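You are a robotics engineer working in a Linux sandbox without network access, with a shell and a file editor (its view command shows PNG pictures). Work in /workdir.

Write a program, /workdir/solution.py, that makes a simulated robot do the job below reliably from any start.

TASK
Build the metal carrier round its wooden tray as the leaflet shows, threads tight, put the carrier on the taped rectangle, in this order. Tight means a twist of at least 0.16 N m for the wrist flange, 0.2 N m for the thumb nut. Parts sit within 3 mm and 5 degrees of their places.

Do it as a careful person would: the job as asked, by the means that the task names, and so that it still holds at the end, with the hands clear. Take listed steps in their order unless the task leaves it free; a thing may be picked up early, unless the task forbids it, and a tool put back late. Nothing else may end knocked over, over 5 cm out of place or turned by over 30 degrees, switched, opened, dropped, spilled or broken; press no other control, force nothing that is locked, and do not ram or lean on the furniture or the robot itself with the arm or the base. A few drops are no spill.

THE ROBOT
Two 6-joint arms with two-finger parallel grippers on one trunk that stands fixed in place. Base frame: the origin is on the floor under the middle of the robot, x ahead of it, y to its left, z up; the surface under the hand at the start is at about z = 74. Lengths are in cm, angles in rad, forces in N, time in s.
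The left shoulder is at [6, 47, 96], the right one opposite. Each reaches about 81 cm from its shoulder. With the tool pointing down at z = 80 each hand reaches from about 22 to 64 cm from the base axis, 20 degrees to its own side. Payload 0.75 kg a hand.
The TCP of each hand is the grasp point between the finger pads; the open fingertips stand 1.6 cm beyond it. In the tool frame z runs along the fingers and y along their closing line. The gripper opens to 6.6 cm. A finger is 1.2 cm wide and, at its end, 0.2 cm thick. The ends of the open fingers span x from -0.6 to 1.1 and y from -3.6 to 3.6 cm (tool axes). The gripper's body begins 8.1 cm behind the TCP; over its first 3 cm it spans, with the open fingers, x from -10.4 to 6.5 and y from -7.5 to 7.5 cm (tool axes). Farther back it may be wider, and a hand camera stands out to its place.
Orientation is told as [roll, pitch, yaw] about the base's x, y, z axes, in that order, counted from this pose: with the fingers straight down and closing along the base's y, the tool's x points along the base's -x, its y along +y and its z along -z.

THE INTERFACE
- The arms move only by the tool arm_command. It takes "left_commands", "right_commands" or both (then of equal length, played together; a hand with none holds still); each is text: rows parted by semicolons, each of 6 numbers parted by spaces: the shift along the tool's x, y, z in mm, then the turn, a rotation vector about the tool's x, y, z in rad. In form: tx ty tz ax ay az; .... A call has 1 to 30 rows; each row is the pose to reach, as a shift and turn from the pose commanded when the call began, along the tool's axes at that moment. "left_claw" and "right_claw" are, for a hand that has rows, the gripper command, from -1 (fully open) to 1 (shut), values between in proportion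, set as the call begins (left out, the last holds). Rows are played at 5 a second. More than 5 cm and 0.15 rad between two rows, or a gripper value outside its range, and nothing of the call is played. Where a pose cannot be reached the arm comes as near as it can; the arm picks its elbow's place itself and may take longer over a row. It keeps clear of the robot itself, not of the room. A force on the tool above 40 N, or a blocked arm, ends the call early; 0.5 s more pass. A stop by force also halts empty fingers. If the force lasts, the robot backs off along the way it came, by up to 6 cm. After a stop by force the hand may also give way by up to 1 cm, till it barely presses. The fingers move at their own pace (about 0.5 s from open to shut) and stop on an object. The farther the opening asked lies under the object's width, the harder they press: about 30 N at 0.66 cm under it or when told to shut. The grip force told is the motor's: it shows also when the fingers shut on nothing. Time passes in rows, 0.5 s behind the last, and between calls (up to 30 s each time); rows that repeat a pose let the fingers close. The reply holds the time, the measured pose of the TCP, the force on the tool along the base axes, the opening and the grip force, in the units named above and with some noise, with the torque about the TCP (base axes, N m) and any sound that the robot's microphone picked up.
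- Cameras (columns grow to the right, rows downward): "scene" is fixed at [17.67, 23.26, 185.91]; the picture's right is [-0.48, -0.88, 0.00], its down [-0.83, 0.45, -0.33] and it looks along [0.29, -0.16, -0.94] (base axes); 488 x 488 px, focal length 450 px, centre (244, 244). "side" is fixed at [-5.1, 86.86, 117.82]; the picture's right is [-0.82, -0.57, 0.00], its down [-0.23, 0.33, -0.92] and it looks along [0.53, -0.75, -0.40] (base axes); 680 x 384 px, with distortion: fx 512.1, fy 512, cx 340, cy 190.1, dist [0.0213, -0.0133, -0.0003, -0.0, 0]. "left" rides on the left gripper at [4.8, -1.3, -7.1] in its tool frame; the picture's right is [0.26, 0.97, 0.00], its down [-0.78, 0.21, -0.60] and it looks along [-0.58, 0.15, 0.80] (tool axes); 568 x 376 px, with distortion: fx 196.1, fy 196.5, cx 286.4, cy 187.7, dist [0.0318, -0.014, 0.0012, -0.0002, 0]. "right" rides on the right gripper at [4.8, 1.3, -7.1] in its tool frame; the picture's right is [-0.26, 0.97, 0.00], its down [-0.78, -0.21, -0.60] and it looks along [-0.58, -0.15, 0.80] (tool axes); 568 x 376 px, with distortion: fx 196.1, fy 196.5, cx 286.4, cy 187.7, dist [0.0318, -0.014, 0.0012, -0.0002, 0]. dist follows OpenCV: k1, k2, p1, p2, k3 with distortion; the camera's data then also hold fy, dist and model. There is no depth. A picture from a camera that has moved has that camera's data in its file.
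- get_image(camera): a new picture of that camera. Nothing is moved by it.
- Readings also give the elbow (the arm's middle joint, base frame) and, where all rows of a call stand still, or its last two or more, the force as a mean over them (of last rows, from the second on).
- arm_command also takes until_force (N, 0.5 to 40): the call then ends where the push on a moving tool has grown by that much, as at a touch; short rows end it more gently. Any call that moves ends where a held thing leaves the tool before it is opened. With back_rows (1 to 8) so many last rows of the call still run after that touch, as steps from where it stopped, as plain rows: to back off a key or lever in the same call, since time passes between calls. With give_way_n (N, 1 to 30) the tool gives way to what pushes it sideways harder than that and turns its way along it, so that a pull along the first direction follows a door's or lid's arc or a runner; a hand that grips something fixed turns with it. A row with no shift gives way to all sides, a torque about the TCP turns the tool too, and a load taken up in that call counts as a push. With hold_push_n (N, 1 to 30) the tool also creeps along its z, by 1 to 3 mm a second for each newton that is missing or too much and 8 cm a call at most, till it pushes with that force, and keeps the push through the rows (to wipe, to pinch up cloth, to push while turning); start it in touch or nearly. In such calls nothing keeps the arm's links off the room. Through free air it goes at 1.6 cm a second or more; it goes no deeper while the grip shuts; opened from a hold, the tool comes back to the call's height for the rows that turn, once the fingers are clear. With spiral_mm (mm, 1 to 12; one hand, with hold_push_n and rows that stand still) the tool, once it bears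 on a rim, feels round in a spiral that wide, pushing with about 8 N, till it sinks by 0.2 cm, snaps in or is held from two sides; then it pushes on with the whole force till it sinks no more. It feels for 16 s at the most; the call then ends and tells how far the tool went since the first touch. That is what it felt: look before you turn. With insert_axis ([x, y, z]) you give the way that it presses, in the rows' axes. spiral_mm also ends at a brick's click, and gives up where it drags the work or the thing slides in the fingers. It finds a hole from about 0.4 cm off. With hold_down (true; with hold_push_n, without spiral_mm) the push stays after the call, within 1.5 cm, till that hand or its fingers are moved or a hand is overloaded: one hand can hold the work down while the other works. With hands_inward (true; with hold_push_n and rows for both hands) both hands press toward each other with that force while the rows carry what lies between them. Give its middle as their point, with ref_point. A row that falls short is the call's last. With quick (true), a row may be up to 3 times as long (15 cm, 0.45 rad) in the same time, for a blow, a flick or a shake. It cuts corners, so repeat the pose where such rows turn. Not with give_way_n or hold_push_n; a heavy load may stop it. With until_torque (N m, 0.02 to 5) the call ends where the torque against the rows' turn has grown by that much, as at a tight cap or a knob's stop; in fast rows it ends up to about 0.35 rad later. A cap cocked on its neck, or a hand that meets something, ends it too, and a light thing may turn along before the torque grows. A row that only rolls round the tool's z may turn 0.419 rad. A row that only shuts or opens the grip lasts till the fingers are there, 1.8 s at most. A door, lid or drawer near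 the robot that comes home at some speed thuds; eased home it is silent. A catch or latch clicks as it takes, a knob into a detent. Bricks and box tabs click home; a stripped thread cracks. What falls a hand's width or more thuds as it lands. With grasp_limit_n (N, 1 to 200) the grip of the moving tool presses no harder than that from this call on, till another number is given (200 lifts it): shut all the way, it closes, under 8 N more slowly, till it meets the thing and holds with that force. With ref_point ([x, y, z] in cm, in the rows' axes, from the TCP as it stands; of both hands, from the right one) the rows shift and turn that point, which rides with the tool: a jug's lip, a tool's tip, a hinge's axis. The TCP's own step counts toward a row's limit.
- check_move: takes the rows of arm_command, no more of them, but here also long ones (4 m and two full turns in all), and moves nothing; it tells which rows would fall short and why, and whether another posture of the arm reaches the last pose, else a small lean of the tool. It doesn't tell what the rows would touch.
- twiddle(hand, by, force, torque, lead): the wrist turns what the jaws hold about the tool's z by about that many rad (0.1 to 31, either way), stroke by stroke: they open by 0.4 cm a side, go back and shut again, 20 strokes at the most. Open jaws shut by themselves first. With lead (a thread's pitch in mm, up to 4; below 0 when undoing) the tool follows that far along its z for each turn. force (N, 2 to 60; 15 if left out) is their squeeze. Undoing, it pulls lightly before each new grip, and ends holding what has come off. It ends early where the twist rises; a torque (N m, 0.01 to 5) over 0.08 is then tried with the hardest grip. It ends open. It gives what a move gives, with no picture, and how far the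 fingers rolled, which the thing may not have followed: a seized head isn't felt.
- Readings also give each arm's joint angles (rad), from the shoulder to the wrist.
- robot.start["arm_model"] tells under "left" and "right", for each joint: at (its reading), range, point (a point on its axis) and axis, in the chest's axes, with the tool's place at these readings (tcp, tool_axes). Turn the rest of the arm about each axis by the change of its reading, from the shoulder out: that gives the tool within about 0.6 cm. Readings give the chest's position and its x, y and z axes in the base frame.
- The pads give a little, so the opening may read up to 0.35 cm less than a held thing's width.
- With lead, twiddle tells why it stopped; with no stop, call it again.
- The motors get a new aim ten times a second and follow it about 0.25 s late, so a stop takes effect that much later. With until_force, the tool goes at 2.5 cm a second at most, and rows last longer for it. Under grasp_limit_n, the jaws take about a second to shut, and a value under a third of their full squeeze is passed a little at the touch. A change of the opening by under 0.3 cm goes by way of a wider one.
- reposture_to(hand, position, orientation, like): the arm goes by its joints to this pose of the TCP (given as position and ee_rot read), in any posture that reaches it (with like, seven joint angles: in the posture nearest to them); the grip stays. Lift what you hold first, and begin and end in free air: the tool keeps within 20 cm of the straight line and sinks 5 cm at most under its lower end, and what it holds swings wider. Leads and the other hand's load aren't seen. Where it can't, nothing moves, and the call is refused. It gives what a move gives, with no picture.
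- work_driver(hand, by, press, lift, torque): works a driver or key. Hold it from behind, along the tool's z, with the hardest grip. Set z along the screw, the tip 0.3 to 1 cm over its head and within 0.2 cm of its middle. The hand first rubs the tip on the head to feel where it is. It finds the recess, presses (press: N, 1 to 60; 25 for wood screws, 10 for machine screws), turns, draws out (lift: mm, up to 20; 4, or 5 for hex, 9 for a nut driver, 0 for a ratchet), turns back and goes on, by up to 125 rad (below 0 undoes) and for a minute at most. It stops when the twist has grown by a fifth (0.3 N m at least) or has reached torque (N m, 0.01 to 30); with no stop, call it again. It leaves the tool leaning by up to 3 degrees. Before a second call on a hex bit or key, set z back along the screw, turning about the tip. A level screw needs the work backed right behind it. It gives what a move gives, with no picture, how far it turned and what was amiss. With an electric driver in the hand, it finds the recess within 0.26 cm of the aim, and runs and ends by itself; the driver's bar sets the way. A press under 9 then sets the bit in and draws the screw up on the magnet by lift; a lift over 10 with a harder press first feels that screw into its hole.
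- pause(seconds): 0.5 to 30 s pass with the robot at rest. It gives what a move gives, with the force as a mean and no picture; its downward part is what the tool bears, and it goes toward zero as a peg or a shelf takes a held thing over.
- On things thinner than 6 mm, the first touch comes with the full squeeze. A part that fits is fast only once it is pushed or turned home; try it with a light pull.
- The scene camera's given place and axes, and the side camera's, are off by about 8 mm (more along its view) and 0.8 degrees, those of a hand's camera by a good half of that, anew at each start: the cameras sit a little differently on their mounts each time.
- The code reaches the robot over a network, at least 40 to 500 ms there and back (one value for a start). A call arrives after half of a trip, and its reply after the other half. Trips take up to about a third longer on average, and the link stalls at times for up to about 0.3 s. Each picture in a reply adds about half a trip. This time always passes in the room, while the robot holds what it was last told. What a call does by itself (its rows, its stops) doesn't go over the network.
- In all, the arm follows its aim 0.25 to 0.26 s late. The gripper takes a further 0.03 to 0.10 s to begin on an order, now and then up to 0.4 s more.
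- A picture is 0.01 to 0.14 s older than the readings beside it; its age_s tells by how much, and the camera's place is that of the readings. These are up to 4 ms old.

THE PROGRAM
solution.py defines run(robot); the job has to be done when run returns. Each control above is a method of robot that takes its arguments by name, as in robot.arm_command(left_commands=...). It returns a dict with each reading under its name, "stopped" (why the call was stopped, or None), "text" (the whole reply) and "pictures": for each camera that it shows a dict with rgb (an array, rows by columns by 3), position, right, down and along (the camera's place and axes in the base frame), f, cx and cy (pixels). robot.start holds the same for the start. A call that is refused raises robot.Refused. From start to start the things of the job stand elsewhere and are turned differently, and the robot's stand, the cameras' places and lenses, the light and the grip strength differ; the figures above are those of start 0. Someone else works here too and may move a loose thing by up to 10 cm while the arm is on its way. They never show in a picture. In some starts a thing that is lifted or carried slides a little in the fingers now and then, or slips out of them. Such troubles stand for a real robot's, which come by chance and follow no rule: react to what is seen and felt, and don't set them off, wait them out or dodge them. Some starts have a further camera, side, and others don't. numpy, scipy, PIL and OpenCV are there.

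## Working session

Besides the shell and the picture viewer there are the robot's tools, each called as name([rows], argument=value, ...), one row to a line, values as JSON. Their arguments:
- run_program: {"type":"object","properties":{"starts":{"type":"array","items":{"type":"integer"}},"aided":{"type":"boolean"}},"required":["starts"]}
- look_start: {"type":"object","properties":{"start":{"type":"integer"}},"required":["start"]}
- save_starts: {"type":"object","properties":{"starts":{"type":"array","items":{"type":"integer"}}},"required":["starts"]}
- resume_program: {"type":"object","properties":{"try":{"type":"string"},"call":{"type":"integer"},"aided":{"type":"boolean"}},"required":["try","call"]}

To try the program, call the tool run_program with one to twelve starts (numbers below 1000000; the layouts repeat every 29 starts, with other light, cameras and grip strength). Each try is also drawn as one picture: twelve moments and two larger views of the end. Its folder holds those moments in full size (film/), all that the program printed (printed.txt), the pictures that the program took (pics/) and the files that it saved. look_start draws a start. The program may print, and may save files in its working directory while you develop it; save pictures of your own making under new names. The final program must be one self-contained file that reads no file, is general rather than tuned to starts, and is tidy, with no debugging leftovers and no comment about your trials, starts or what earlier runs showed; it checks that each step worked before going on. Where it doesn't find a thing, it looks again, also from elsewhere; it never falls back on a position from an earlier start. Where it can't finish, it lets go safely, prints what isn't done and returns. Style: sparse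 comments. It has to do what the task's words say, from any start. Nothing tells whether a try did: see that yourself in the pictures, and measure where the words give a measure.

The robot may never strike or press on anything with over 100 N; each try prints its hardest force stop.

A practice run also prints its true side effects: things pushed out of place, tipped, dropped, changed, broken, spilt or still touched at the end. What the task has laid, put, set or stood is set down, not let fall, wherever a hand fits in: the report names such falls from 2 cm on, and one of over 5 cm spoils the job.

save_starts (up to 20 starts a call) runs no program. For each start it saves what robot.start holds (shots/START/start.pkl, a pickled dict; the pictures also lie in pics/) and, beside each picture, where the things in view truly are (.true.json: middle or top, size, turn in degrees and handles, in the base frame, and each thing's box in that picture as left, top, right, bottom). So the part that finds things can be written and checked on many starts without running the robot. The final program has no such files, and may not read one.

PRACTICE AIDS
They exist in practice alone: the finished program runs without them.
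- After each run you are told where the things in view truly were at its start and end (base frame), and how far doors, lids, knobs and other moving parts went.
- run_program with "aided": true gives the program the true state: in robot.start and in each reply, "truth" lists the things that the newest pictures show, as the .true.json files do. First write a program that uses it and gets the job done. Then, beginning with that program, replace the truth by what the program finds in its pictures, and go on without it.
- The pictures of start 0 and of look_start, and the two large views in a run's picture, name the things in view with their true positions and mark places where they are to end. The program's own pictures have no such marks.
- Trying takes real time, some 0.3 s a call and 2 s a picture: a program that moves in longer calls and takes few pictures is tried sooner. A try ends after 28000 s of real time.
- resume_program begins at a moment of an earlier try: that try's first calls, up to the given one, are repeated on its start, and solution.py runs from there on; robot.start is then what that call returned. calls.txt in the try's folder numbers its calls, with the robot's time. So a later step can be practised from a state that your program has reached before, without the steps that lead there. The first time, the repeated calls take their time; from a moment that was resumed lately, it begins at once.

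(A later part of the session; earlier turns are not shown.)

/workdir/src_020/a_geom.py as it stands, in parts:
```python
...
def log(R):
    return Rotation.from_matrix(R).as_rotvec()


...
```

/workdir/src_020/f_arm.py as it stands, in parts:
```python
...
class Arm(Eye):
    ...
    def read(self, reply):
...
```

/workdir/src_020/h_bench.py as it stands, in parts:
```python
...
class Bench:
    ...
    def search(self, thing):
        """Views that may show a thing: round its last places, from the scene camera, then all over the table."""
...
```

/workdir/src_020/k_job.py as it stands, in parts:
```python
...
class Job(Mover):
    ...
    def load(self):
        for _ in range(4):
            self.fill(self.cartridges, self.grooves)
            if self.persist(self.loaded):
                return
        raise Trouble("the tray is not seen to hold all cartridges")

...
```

View /workdir/v/a.png

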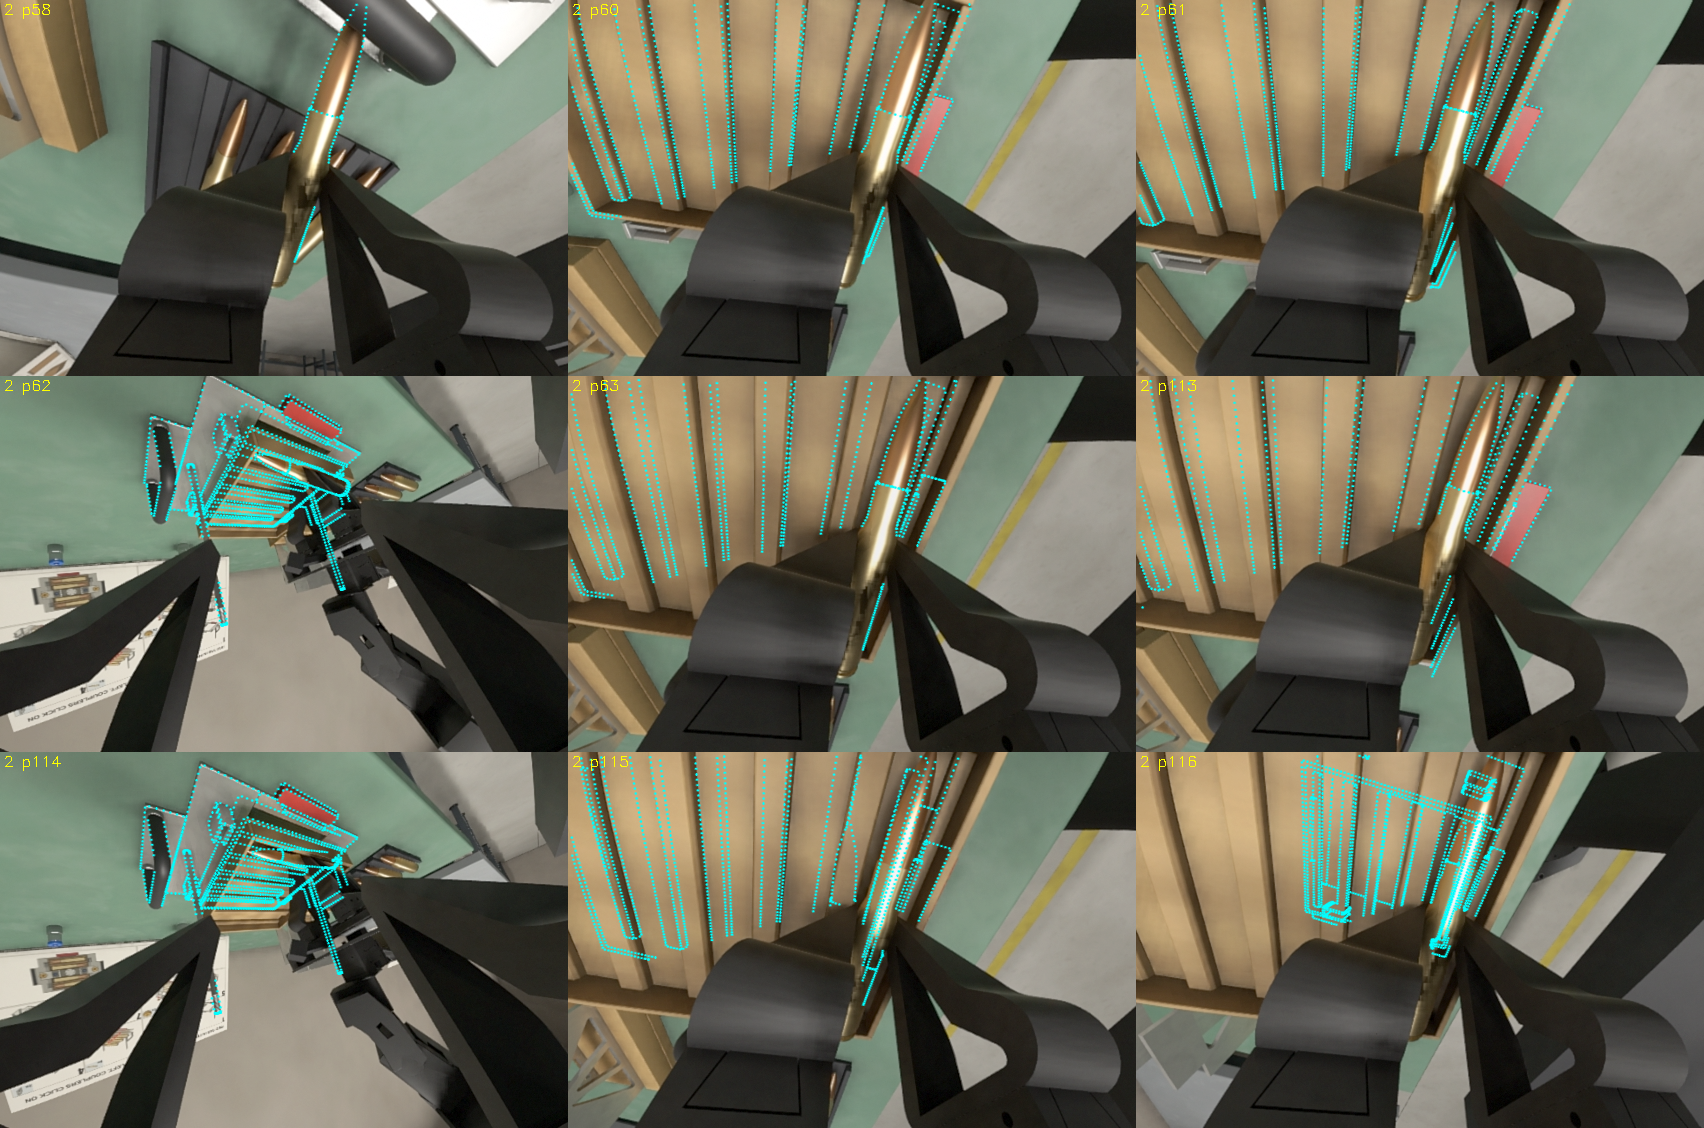

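```bash
cd /workdir && grep -n "def insert" -A 20 src/k_job.py; cat > q16.py <<'E'
import glob,re,pickle,numpy as np
rows=[]
for f in sorted(glob.glob('runs/0[12][789]_*/log.txt')+glob.glob('runs/020_*/log.txt')):
    L=open(f).read().split('\n'); d=None; inh=None; lows=0
    for l in L:
        m=re.search(r'taken w([\d.]+) .*inhand \[\s*(\S+)\s+(\S+)\s+([^\s\]|]+)',l)
        if m: inh=(float(m[1]),float(m[4])); lows=0
        lows+=' lower ' in l
        m=re.match(r'\[(\d+) .*\* installed cartridge',l)
        if m:
            d=d or pickle.load(open(f[:-7]+'data.pkl','rb'))['calls']
            for i in range(int(m[1])-1,int(m[1])-25,-1):
                k,a,r=d[i]
                if k=='arm_command' and a.get('grasp_limit_n')==200 and a.get('left_claw',1)<1:
                    rows.append((round((1-a['left_claw'])*3.3,1),d[i-1][2]['left_gripper_width'],r['left_gripper_width'],*inh,lows)); break
R=np.array(rows); print(len(R))
for g in np.unique(R[:,0]):
    r=R[R[:,0]==g]; print(g,len(r),'grow',np.percentile(r[:,2]-r[:,1],[0,2,10,50,100]).round(2),'depth',np.percentile(r[:,4],[0,2,10,50,90,100]).round(2))
print(R[(R[:,4]<-.05)|(R[:,2]-R[:,1]<.3)])
E
python q16.py
```

```text
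277:    def insert(self, arm, thing, seat):
278-        """Dips a thing into the mouth of its seat, again and again round it if need be, and lowers it."""
279-        for i, offset in enumerate(SEARCH):
280-            if i == seat.watched:
281-                self.watch(arm, thing)
282-            arm.snapped = False
283-            goal = self.aim(arm, thing, seat, offset)
284-            arm.dip(goal.p[2] + seat.mouth - 0.6)
285-            if self.lower(arm, thing, seat, goal):
286-                if seat in self.nipples:
287-                    if self.click(arm, seat):
288-                        return thing.put(seat.nearest(thing, thing.pose))
289-                else:
290-                    self.sight(arm, thing, seat)
291-                    if seat.holds(thing):
292-                        return
293-            arm.rise(goal.p[2] + seat.mouth + HOVER + 0.2 - arm.pose.p[2], 0.5)
294-        raise Trouble(f"the {thing.name} does not go into its place")
295-
296-    def inspect(self, thing, seat):
297-        """Makes sure that a thing that has been let go sits right, looking from elsewhere if it does not seem to."""
209
2.3 82 grow [0.45 0.47 0.48 0.54 0.64] depth [-0.05 -0.03  0.04  0.14  0.2   0.26]
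2.8 127 grow [0.94 0.96 0.98 1.01 1.15] depth [-0.41 -0.31  0.01  0.13  0.19  0.3 ]
[[ 2.8   1.81  2.78  1.82 -0.26  2.  ]
 [ 2.8   1.82  2.8   1.82 -0.34  1.  ]
 [ 2.8   1.75  2.75  1.76 -0.41  2.  ]
 [ 2.8   1.81  2.78  1.81 -0.16  1.  ]
 [ 2.8   1.78  2.81  1.78 -0.31  1.  ]
 [ 2.8   1.79  2.82  1.84 -0.16  1.  ]
 [ 2.8   1.74  2.82  1.74 -0.31  1.  ]
 [ 2.8   1.7   2.81  1.73 -0.26  1.  ]
 [ 2.8   1.76  2.84  1.77 -0.31  1.  ]]
```

```bash
cd /workdir && wc -l src/*.py && cat src/k_job.py
```

```text
   179 src/a_geom.py
   137 src/b_shape.py
   254 src/c_parts.py
   241 src/d_vision.py
   153 src/e_world.py
   241 src/f_arm.py
    91 src/g_plan.py
   537 src/h_bench.py
   316 src/i_hands.py
   201 src/j_carrier.py
   592 src/k_job.py
    13 src/l_run.py
  2955 total


# ---------------------------------------------------------------- the job

TOP = FRAME + 15.0
HOVER, STROKE, LEAD, WRIST_FRICTION = 0.7, 2.85, 0.1, 0.055
SEARCH = np.r_[[(0, 0, 0)] * 2, circle((0, 0, 0), 0.11, 5)[[0, 2, 4, 1, 3]], circle((0, 0, 0), 0.2, 5)[[0, 2, 4, 1, 3]]]
SEATED = spread(0.1, 0.1, 0.03, 0.002, 0.002, 0.01)


class Seat:
    """The place of a part on its base.

    The part first meets something at the height of the mouth and slides down to that of the floor, which is seen to
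    within slack. Its points have to be brought within so much of their places, or else it is swayed by so much along x
    and y. The other hand's camera watches from that try on. The fingers open to gape. A thread has to take that twist.
    """

    def __init__(self, base, at, mouth, points, within, gape, yaw=0.0, play=SEATED, floor=0.0, slack=0.3,
                 sway=(0.25, 0.25), watched=None, twist=0.0):
        self.base, self.rel, self.mouth, self.floor, self.slack = base, Pose(at, Rz(yaw)), mouth, floor, slack
        self.points, self.within, self.sway, self.gape = np.array(points, float), within, sway, gape
        self.play, self.watched, self.twist, self.thing = play, watched, twist, None

    @property
    def pose(self):
        return self.base.pose @ self.rel

    def nearest(self, thing, pose):
        """The seated pose that is nearest to a pose of the thing."""
        rel = self.pose.inv @ pose
        if thing.name == "cartridge":
            return self.pose @ Pose(R=Rx(np.arctan2(rel.R[2, 1], rel.R[2, 2])))
        return self.pose @ Pose(R=Rz(rel.yaw - (wrap(rel.yaw, thing.period) if thing.period else 0)))

    def miss(self, thing):
        """How a thing lies off the seat, in the seat's axes."""
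        return both(self.pose.R.T) @ thing.pose.minus(self.nearest(thing, thing.pose))

    def holds(self, thing):
        miss = self.miss(thing)
        return np.abs(miss[:2]).max() < 0.6 and -0.6 < miss[2] < self.floor + self.slack and norm(miss[3:]) < 0.065

    def adopt(self, thing, play):
        """Lets a thing ride on the base where it is, turned by its symmetry to match the seat."""
        thing.ride(self.base, self.base.pose.inv @ thing.pose @ self.nearest(thing, thing.pose).inv @ self.pose, play)


class Job(Mover):
    def __init__(self, robot):
        super().__init__(robot)
        self.builder, self.witness, self.post, self.undone = self.left, [], None, []
        carrier, head = self.carrier, self.head
        axis, ends, feet = [(0, 0, 0)], [(-6.8, 0, 0), (6.8, 0, 0)], [(0, -6, 0), (0, 6, 0)]
        self.tray_seat = Seat(carrier, (0, 0, FRAME), 2.2, oblong(7.3, 6, 0), 0.08, 1.2, sway=(0.5, 0.4), watched=0)
        self.grooves = [Seat(self.tray, (0, PITCH * (i - 2), 1.35), 1.85, ends, 0.09,
                             2.8 if i % 4 else 2.3, PI * i, IN_GROOVE, 0, 0.5, (0.4, 0.2), 1) for i in range(5)]
        self.slots = [Seat(carrier, (s * SLOT, 0, FRAME), 2.3, feet, 0.08, 1.4, sway=None,
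                           play=spread(0.04, 0.08, 0.03, 0.003, 0.02, 0.005), watched=0) for s in SIDES]
        self.head_seat = Seat(carrier, (0, 0, TOP), ROD_TOP - TOP, [(-ROD, 0, 0), (ROD, 0, 0)], 0.06, 5.2, sway=(0.4, 0.4),
                              play=spread(0.03, 0.03, 0.04, 0.01, 0.003, 0.003), watched=0)
        self.rods = [Seat(head, (s * ROD, 0, 0.78), ROD_TOP - TOP - 0.78, axis, 0.05, 3.3, floor=0.6, twist=0.2) for s in SIDES]
        self.stud = Seat(head, (0, 0, 3.26), 1.34, axis, 0.05, 5.2, floor=0.55, twist=0.16)
        self.nipples = [Seat(head, (s * NIPPLE, 0, 3.16), 1.14, axis, 0.05, 2.6, floor=0.45) for s in SIDES]
        self.seats = {"tray": [self.tray_seat], "cartridge": self.grooves, "plate": self.slots, "head": [self.head_seat],
                      "nut": self.rods, "flange": [self.stud], "coupler": self.nipples}
        self.nests = {"cartridge": [Seat(self.pad, t.home.p, 0.75, ends, 0.15, 2.8, yaw, IN_GROOVE, 0, 0.5)
                                    for t in self.cartridges for yaw in ENDS],
                      "plate": [Seat(self.rack, t.home.p, 1.8, feet, 0.08, 1.4, sway=None, watched=0) for t in self.plates]}
        self.nooks += [(name, s.base, s.rel.shifted(s.floor * EZ)) for name in self.seats for s in self.seats[name]]

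    def prepare(self):
        self.survey()
        for arm in self.arms:
            self.calibrate(arm, 6)
        for thing in self.missing():
            self.find(thing)
        self.builder = min(self.arms, key=lambda arm: norm(self.pad.pose.p - SHOULDER[arm.name]))
        for thing in self.loose():
            seen = any(s.mark is thing.mark and s.eye is not self.scene and s.share > 0.8 for s in self.sightings)
            if not seen and not self.confirm(thing):
                self.dismiss(thing)
                self.find(thing)
        self.find_tips()

    def find_tips(self):
        """Sees which way each cartridge points."""
        unsure = [t for t in self.cartridges if t.base is self.pad]
        for _ in range(5):
            view = self.look(self.pad.pose.p + EZ, 22, 30)
            if view and self.spot(view, self.pad):
                for thing in list(unsure):
                    play = turned(thing.play, self.pad.pose.R)
                    fits = [self.fit(view, thing, pose, 2 * play) for pose in thing.pose @ Pose(R=Rz(ENDS))]
                    worse, better = sorted(fits, key=lambda fit: fit.score)
                    if better.part > 0.6 and better.score > max(0.95, worse.score + 0.15):
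                        thing.ride(self.pad, thing.home @ Pose(R=Rz(ENDS[fits.index(better)])), thing.play)
                        unsure.remove(thing)
            if not unsure:
                return
        raise Trouble("the cartridges are not made out")

    def route_to(self, thing, seat, pose=None):
        """Cost and grip of the builder's cheapest way to take a thing straight to a seat."""
        grips = self.usable(self.builder, thing, GRIPS[thing.name], pose or thing.pose)
        grips = grips if thing.period else grips[:1]
        return self.landing(self.builder, thing, grips, seat.pose @ variants(thing), seat.mouth + 1.5, seat.gape)[:2]

    def pairing(self, things, seats):
        """The things in the order of the seats that they go to most easily."""
        costs = np.array([[min(self.route_to(t, seat)[0], 99 - 5 * i) for t in things] for i, seat in enumerate(seats)])
        return [things[i] for i in linear_sum_assignment(costs)[1]]

    def fair(self, thing, seat):
        """The cost below which a way to a seat is not worth bettering."""
        grips = GRIPS[thing.name] if thing.period else GRIPS[thing.name][:1]
        return max(6, 3 + self.landing(self.builder, thing, grips, seat.pose @ variants(thing), seat.mouth + 1.5, seat.gape)[0])

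    def handy(self, thing, seat):
        """A test of poses: whether the builder could easily take the thing from there to the seat."""
        fair = self.fair(thing, seat)
        return lambda pose: self.route_to(thing, seat, pose)[0] < fair

    def free_nests(self, thing):
        """The empty places of a thing's holder, those farthest from the side plates first."""
        others = [t.pose.p for t in self.placed(thing) if t.name == thing.name]
        nests = [nest for nest in self.nests.get(thing.name, ()) if all(norm(p - nest.pose.p) > 1.5 for p in others)]
        return sorted(nests, key=lambda nest: -norm(nest.pose.p - self.rack.pose.p))

    def regrip(self, thing, seat):
        """Puts a thing into that place of its holder from which it can be taken better; tells whether it could."""
        nests = [nest for nest in self.free_nests(thing) if self.route_to(thing, nest)[1]]
        for nest in [nest for nest in nests if self.route_to(thing, seat, nest.pose)[1]] + nests * self.stray(thing):
            self.take(self.builder, thing, self.route_to(thing, nest)[1])
            self.lodge(thing, nest)
            return True
        return False

    def fetch(self, things, seat):
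        """Gets one of the things into the builder's hand, held so that it can go to the seat."""
        in_the_way = [t for t in things if t.on(self.carrier) or self.stray(t) and self.graspable(t)]
        if in_the_way:
            things = in_the_way
        elif seat in self.grooves:
            things = self.pairing(things, [s for s in self.grooves if not s.thing])[:1]
        for _ in range(4):
            cost, grip, thing = min(((*self.route_to(t, seat), t) for t in things), key=lambda plan: plan[0])
            if cost < (1 + self.fair(thing, seat) if thing.name in FETCHING else np.inf):
                return self.take(self.builder, thing, grip)
            nearest = sorted(things, key=lambda t: norm(t.pose.p - seat.pose.p))
            if not any(self.relay(t, self.builder, self.handy(t, seat)) if t.name in FETCHING else self.regrip(t, seat)
                       for t in nearest):
                break
        if not grip:
            for thing in things:
                if thing.play is ASTRAY:
                    self.make_way(thing, self.builder, ())
                    self.dismiss(thing)
                elif self.post:
                    self.shift_carrier(self.post)
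            raise Trouble(f"the {things[0].name} cannot be brought to its place")
        self.take(self.builder, thing, grip)

    def target(self, arm, targets, height, gape):
        """That of the targets to which the hand gets what it holds best, or None."""
        thing, grip = self.holding(arm), copy.copy(arm.grip)
        grip.held = thing.rel.inv
        for gap in (-0.03, -0.45):
            k = self.landing(arm, thing, grip[None], targets, height, gape, gap)[2]
            if k is not None:
                return targets[k]
        return None

    def put_aside(self, arm, anyhow=False):
        """Puts what the hand holds back into its holder, or on the table near by."""
        thing = self.holding(arm)
        for nest in self.free_nests(thing) * (not anyhow):
            if self.target(arm, nest.pose @ variants(thing), nest.mouth + 1.5, nest.gape):
                return self.lodge(thing, nest)
        if anyhow or thing.name not in self.nests:
            spots = self.free_spots(thing).shifted(0.95 * (thing in self.cartridges) * EZ)
            spots = spots[np.argsort(norm(spots.p - thing.pose.p, axis=1))[:400]][:, None] @ variants(thing)
            target = self.target(arm, Pose(spots.p.reshape(-1, 3), spots.R.reshape(-1, 3, 3)), 2.5, arm.grip.gape)
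            if target:
                return self.set_down(arm, target)
        raise Trouble(f"there is no place to put the {thing.name} down")

    def way_in(self, arm, thing, seat, targets):
        """The best of these seated poses; a thing that cannot go to any of them as it is held is put aside."""
        target = self.target(arm, targets, seat.mouth + 1.5, seat.gape)
        if not target:
            self.put_aside(arm)
            raise Trouble(f"the {thing.name} has to be taken anew")
        return target

    def watch(self, arm, thing):
        """Brings the other hand's camera to where it sees what this hand's own tells least."""
        def rate(sights):
            in_line = np.maximum(0.5 - np.abs(unit(sights) @ arm.pose.R[:, 1]), 0)
            return 50 * (unit(sights)[:, 2] - 0.6) ** 2 + (25 if upright else 8) * in_line + 0.3 * norm(sights, axis=1)

        upright, other = thing in self.plates, self.other(arm)
        other.jaws(OPEN, 2)
        self.witness = [other] * bool(self.approach(thing.pose.p + 3 * upright * EZ, 22, 38, [other], 1.0, rate))

    def sight(self, arm, thing, seat):
        """The tool's pose with the thing seated, by what the cameras show of both."""
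        self.check_hold(arm)
        self.measure([self.picture(eye) for eye in self.witness + [arm]], thing, seat.base)
        return seat.nearest(thing, thing.pose) @ thing.rel.inv

    def align(self, arm, thing, seat):
        """Brings a thing near the mouth of its seat; gives the tool's pose with the thing seated."""
        for _ in range(4):
            goal = self.sight(arm, thing, seat)
            self.way_in(arm, thing, seat, seat.nearest(thing, thing.pose)[None])
            over, points = goal.shifted((seat.mouth + HOVER) * EZ), thing.rel(seat.points)
            miss = over(points) - arm.pose(points)
            if np.abs(miss).max() < 0.65:
                break
            if miss[:, 2].max() > 0.3:
                arm.rise(miss[:, 2].max() + 0.2)
            arm.line(over.shifted(0.2 * EZ), 0.6)
        return goal

    def feel(self, arm, thing, seat):
        """Sways a thing to and fro through its place under a light push."""
        t = np.linspace(0, 1, 31)[1:, None]
        bearing = PI * t + rng.uniform(0, PI)
        path = np.sin(6 * PI * t) * np.c_[np.cos(bearing), np.sin(bearing)]
        path = (path * seat.sway) @ seat.pose.R[:, :2].T
        down = thing.pose.p - arm.pose(-WRIST * EZ)
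        arm.press(3)
        arm.sway(np.cross(down, path) / (down @ down))

    def lower(self, arm, thing, seat, goal):
        """Goes down by short stages, feeling round where it is held up; tells whether it got to the floor."""
        def height():
            return (arm.pose @ thing.rel).p[2] - (goal @ thing.rel).p[2]

        patience = 2 if thing.period else 1
        for _ in range(16):
            before = height()
            arm.line(goal.shifted(max(before - 0.75, seat.floor - 0.3) * EZ), 0.3, free=False)
            if arm.snapped or height() < seat.floor + seat.slack - 0.02 - 0.1 * (height() < before - 0.1):
                return True
            if height() > before - 0.2:
                if not patience:
                    return False
                patience -= 1
                if seat.sway:
                    self.feel(arm, thing, seat)
        return False

    def click(self, arm, seat):
        """Pushes a coupler on, harder each time; once it is heard to latch, the fingers open under a light push."""
        for force in (5, 8, 11):
            if not arm.snapped:
                arm.press(force)
        if arm.snapped:
            arm.press(1)
            arm.play(arm.aim.shifted(np.zeros((4, 3))), seat.gape)
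            if not arm.snapped:
                arm.jaws(0, 4)
        return arm.snapped

    def aim(self, arm, thing, seat, offset):
        """Holds a thing right over the mouth of its seat; gives the tool's pose with the thing seated."""
        for _ in range(1 + 2 * len(self.witness)):
            goal, points = self.align(arm, thing, seat).shifted(offset), thing.rel(seat.points)
            before = arm.pose(points)
            arm.settle(goal.shifted((seat.mouth - 0.1) * EZ), points, seat.within, 0.2, 10, HOVER, 0.015)
< truncated lines 287-297 >
... goal = self.aim(arm, thing, seat, offset)
            arm.dip(goal.p[2] + seat.mouth - 0.6)
            if self.lower(arm, thing, seat, goal):
                if seat in self.nipples:
                    if self.click(arm, seat):
                        return thing.put(seat.nearest(thing, thing.pose))
                else:
                    self.sight(arm, thing, seat)
                    if seat.holds(thing):
                        return
            arm.rise(goal.p[2] + seat.mouth + HOVER + 0.2 - arm.pose.p[2], 0.5)
        raise Trouble(f"the {thing.name} does not go into its place")

    def inspect(self, thing, seat):
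        """Makes sure that a thing that has been let go sits right, looking from elsewhere if it does not seem to."""
        views = [self.picture(eye) for eye in self.witness + [self.builder]]
        for more in (True, True, False):
            try:
                self.measure(views, thing)
                if seat.holds(thing):
                    return
            except Unseen:
                if not more:
                    raise
            if more:
                thing.rel = thing.home
                views = list(filter(None, [self.look(thing.pose.p + EZ, 14 + thing.radius, 22 + thing.radius)])) or views
        raise Trouble(f"the {thing.name} does not sit right")

    def lodge(self, thing, seat):
        """Puts the thing that the builder holds into a seat, and sees that it is there."""
        arm, self.witness = self.builder, []
        target = self.way_in(arm, thing, seat, seat.pose @ variants(thing))
        self.travel(arm, (target @ thing.rel.inv).shifted((seat.mouth + 2.3) * EZ))
        self.insert(arm, thing, seat)
        if thing in self.plates:
            arm.settle(seat.nearest(thing, thing.pose) @ thing.rel.inv, within=0.08, height=0.5, lean=0.03)
        seat.adopt(thing, 4 * SEATED + seat.play + spread(0, 0, 0.3 * seat.floor, 0, 0, 0))
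        self.let_go(arm, seat.gape, arm.grip.above + 1)
        if seat in self.nipples and not arm.snapped:
            raise Trouble("the coupler has come unlatched")
        self.inspect(thing, seat)
        thing.home, thing.play = seat.rel.shifted(seat.floor * bool(seat.twist) * EZ), seat.play

    def install(self, things, seat):
        if self.holding(self.builder) not in things:
            moved = self.post and norm(self.post.minus(self.carrier.pose) * (1, 1, 0, 0, 0, 9)) > 4.5
            if moved and not any(t.play is ASTRAY and self.graspable(t) for t in things):
                self.move_in(self.post)
            self.fetch(things, seat)
        thing = self.holding(self.builder)
        self.lodge(thing, seat)
        seat.thing = thing

    def poise(self, seat, spun, aside=0.0):
        """Brings the open fingers round a screwed part, with the wrist rolled so far and the part aside of its axis."""
        arm, thing, grips = self.builder, seat.thing, GRIPS[seat.thing.name][:]
        grips.gape, grips.pad, grips.pose = seat.gape, grips.pad + aside * EX, grips.pose @ Pose(-aside * EX)
        rolls = SIGN[arm.name] * (joints(arm.name, thing.pose @ grips.pose)[:, 5] - arm.x[5])
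        grip = grips[np.argmin(np.abs(rolls - spun))]
        self.come_to(arm, thing, grip)
        return grip

    def unhand(self, seat, grip):
        """Lets go of a screwed part; twisting the flange may have turned the whole carrier."""
        self.let_go(self.builder, seat.gape, grip.above + 1)
        if seat is self.stud:
            self.carrier.stand(self.carrier.pose, 0.4, 0.2)
            self.confirm(self.carrier)

    def screw(self, seat, gap=-1.0, back=0.0):
        """Runs a part down its thread stroke by stroke, till that gap is left or it is snug, and turns it back so far."""
        arm, thing = self.builder, seat.thing
        last, pace = (0.3, 0.21) if seat is self.stud else (0.15, 0.28)
        thing.play = seat.play + spread(0, 0, 0.1, 0, 0, 0)
        grip = self.poise(seat, 0.15 - STROKE)
        for _ in range(13):
            arm.jaws(0, 4)
            start, height = arm.spun, thing.home.p[2] - seat.rel.p[2]
            if abs(arm.width - grip.width) > 0.3:
                break
            angle = min(STROKE - start, 2 * PI * max(height - gap, 0) / LEAD)
            snug = not arm.roll(angle, 0.4 if height > last else pace, until_torque=0.12) or arm.twist > 0.19
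            drop = LEAD * (arm.spun - start) / (2 * PI)
            thing.rel = thing.home = thing.home.shifted(-min(height, drop) * EZ)
            if snug and back:
                if arm.spun - back < -STROKE:
                    arm.jaws(seat.gape)
                    arm.roll(back)
                    arm.jaws(0, 4)
                arm.roll(-back)
            if snug or height - drop < gap + 0.02:
                return self.unhand(seat, grip)
            arm.jaws(seat.gape)
            arm.roll(-STROKE - arm.spun)
            with contextlib.suppress(Unseen):
                self.measure([self.picture(arm)], thing)
            arm.settle(Pose((thing.pose @ grip.pose).p, Rz(arm.pose.yaw + PI) @ DOWN), [grip.pad], 0.12, 0.2, 4, lean=0.025)
        self.unhand(seat, grip)
        raise Trouble(f"the {thing.name} does not run down its thread")

    def wrench(self, seat):
        """Turns a snug part on by small steps, in the middle of the pads.

        Gives the twist that it took, and whether that is ample or all that the fingers can give.
        """
        arm, felt, narrowest, done = self.builder, [0.0, 0.0], OPEN, False
        grip = self.poise(seat, -1.0, TIP[0])
        arm.jaws(0, 5)
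        while len(felt) < 16 and abs(arm.width - grip.width) < 0.3 and not done:
            narrowest = min(narrowest, arm.width)
            arm.roll(0.1, 0.04, 4, TIP[0])
            felt.append(arm.twist - WRIST_FRICTION)
            done = min(felt[-2:]) > seat.twist + 0.1
            if arm.width > narrowest + 0.035 and max(felt) > 0.8 * seat.twist and not done:
                done = arm.roll(0.38, about=TIP[0])
        self.unhand(seat, grip)
        return np.sort(felt)[-2:].mean(), done

    def tighten(self, seat):
        best, wanted = 0.0, seat.twist + 0.105
        for _ in range(10):
            twist, done = self.wrench(seat)
            best, wanted = max(best, twist), wanted - 0.035 * done
            if done and best > wanted:
                break
            if twist < 0.08:
                self.screw(seat)
        self.witness, seat.floor, seat.thing.home = [], 0.05, seat.rel
        self.inspect(seat.thing, seat)
        if best < seat.twist:
            self.undone.append(f"a {seat.thing.name} took a twist of only {best:.2f} N m")

    def fasten(self, things, seats):
        """Screws parts on. None is tightened before all are down, as one nut alone would lever the head up."""
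        for seat in seats:
            self.fill(things, [seat])
            self.persist(self.screw, seat, -1.0 if seat is seats[-1] else 0.17, 0.9 * (seat is not seats[0]))
        for seat in seats[:-1]:
            self.persist(self.screw, seat)
        for seat in seats:
            self.persist(self.tighten, seat)

    def built(self, thing):
        return any(seat.thing is thing for seat in self.seats.get(thing.name, ()))

    def recover(self, trouble):
        """Frees the hands of what they do not hold, and finds again what has gone astray."""
        for arm in self.arms:
            if arm not in self.parked:
                if not self.holding(arm) and arm.width < 1.2:
                    arm.jaws(1.4)
                if self.room(arm)(arm.angles[None]) < 0.5:
                    arm.rise(2.5)
        if isinstance(trouble, Unseen):
            thing, root = trouble.thing, trouble.thing.stack[0]
            thing.last = thing.pose.p
            if thing.base in self.arms:
                thing.play = 2 * thing.play
            elif root is self.tray or not self.confirm(root):
                root.lose()
            elif thing is not root and not self.built(thing) and not self.confirm(thing):
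                thing.origin = thing.pose
                thing.lose()
        if self.carrying and self.holding(self.carrying):
            self.put_aside(self.carrying)
        self.carrying = None
        for thing in self.missing():
            self.find(thing)
        for thing in self.loose():
            self.set_upright(thing, self.builder)

    def persist(self, step, *args):
        trouble = None
        for tries_left in reversed(range(8)):
            try:
                if trouble:
                    self.recover(trouble)
                return step(*args)
            except Trouble as new:
                trouble = new
                if not tries_left or isinstance(new, Lost):
                    raise

    def fill(self, things, seats):
        for seat in seats:
            if not seat.thing:
                self.persist(self.install, [t for t in things if not self.built(t)], seat)

    def loaded(self):
        """Tells whether each groove is seen to hold its cartridge the right way round; else that one is searched for."""
        doubts = dict.fromkeys(self.grooves, 0)
        for _ in range(6):
            view = doubts and self.look(self.tray.pose.p + EZ, 19, 26)
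            for seat in list(doubts) if view and self.spot(view, self.tray) else ():
                fit = self.fit(view, seat.thing, seat.thing.pose, 2 * turned(IN_GROOVE, seat.pose.R))
                doubts[seat] += fit.part > 0.5 and unhidden(view, fit.rel(BULLET), fit.others).all()
                if self.shows_cartridge(view, fit, 0.1):
                    del doubts[seat]
        for seat in [seat for seat, count in doubts.items() if count > 2]:
            thing, seat.thing = seat.thing, None
            thing.lose()
            self.find(thing)
            return False
        return True

    def load(self):
        for _ in range(4):
            self.fill(self.cartridges, self.grooves)
            if self.persist(self.loaded):
                return
        raise Trouble("the tray is not seen to hold all cartridges")

    def place_for_tray(self):
        arm, seat = self.builder, self.tray_seat

        def cost(spots):
            grips = self.usable(arm, self.tray, GRIPS["tray"], self.tray.pose)
            seats = spots[:, None] @ seat.rel @ variants(self.tray)
            return np.min([g.cost + arm.strain(seats @ g.held).min(1) for g in grips] + [np.full(len(spots.p), 99)], 0)

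        if self.route_to(self.tray, seat)[0] > 8:
            self.shift_carrier(self.station(cost, lambda ease: self.route_to(self.tray, seat)[0] < 6 + 8 * ease))

    def gather(self, station):
        """Fetches early the parts that the carrier, built at that place, would cut off."""
        @contextlib.contextmanager
        def finished():
            names = list(self.seats)
            earlier = [zip([t for t in self.things if t.name == name], self.seats[name])
                       for name in names[names.index("plate"):names.index(thing.name)]]
            with self.supposing(*itertools.chain(*earlier)):
                for other in self.loose():
                    if other is not thing:
                        other.lose()
                self.carrier.stand(station)
                yield self.seats[thing.name]

        def handy(pose):
            with finished() as seats:
                return all(self.handy(thing, seat)(pose) for seat in seats)

        def later():
            twins = [t for t in self.things if t.name == thing.name and t is not thing]
            with finished() as seats, self.supposing(*zip(twins, seats)):
                return self.relay_plan(thing, self.builder, self.handy(thing, seats[-1]))

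        swept = self.swept(self.course(station, 12) or station[None])
        for thing in self.loose():
            for _ in range(3):
                plan, good = (None, True) if handy(thing.pose) else later()
                if good or not self.relay(thing, self.builder, handy, swept, not plan):
                    break

    def place_for_building(self):
        def cost(spots):
            wrists = spots(vec((-ROD, 0, TOP + 5 + WRIST), (ROD, 0, TOP + 5 + WRIST), (0, 0, TOP + 9 + WRIST)))
            reach = norm(wrists - SHOULDER[self.builder.name], axis=2)
            askew = 2 * np.abs(wrap(spots.yaw - self.tape.pose.yaw, PI))
            return np.where(reach.max(1) < 58, ((np.maximum(reach - 51, 0) / 2.5) ** 2).sum(1) + askew, np.inf)

        def suits(ease):
            if not all(any(self.route_to(t, seat)[1] for t in self.cartridges) for seat in self.grooves):
                return False
            with self.supposing():
                for seat in self.slots:
                    cost, plate = min(((self.route_to(t, seat)[0], t) for t in self.plates if t.on(self.rack)),
                                      key=lambda plan: plan[0])
                    plate.ride(seat.base, seat.rel, seat.play)
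                    if cost == np.inf:
                        return False
            here = self.carrier.pose @ Pose(R=Rz(vec(0, -0.2, 0.06) * (ease < 0.8)))
            with self.supposing(*zip(self.plates, self.slots), (self.head, self.head_seat)):
                for pose in here:
                    self.carrier.stand(pose)
                    if not self.towing(glide(pose, pose.shifted(8 * unit(self.tape.pose.p - pose.p)))):
                        return False
            return True

        self.move_in(self.station(cost, suits))

    def move_in(self, station):
        self.gather(station)
        self.shift_carrier(station)
        self.post = self.carrier.pose
        self.gather(self.post)

    def withdraw(self):
        """Puts down what the hands still hold, and takes them clear."""
        for arm in self.arms:
            for anyhow in (False, True):
                with contextlib.suppress(Trouble, self.robot.Refused):
                    if self.holding(arm):
                        self.put_aside(arm, anyhow)
        for arm in self.arms:
            with contextlib.suppress(Trouble, self.robot.Refused):
                self.park(arm)

    def steps(self):
        return [("finding the parts", self.prepare),
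                ("room for the tray", lambda: self.persist(self.place_for_tray)),
                ("the tray", lambda: self.fill([self.tray], [self.tray_seat])),
                ("room for building", lambda: self.persist(self.place_for_building)),
                ("the cartridges", self.load),
                ("the side plates", lambda: self.fill(self.plates, self.slots)),
                ("the head", lambda: self.fill([self.head], [self.head_seat])),
                ("the thumb nuts", lambda: self.fasten(self.nuts, self.rods)),
                ("the flange", lambda: self.fasten([self.flange], [self.stud])),
                ("the couplers", lambda: self.fill(self.couplers, self.nipples)),
                ("the carrier onto the rectangle", lambda: self.persist(self.deliver))]
```

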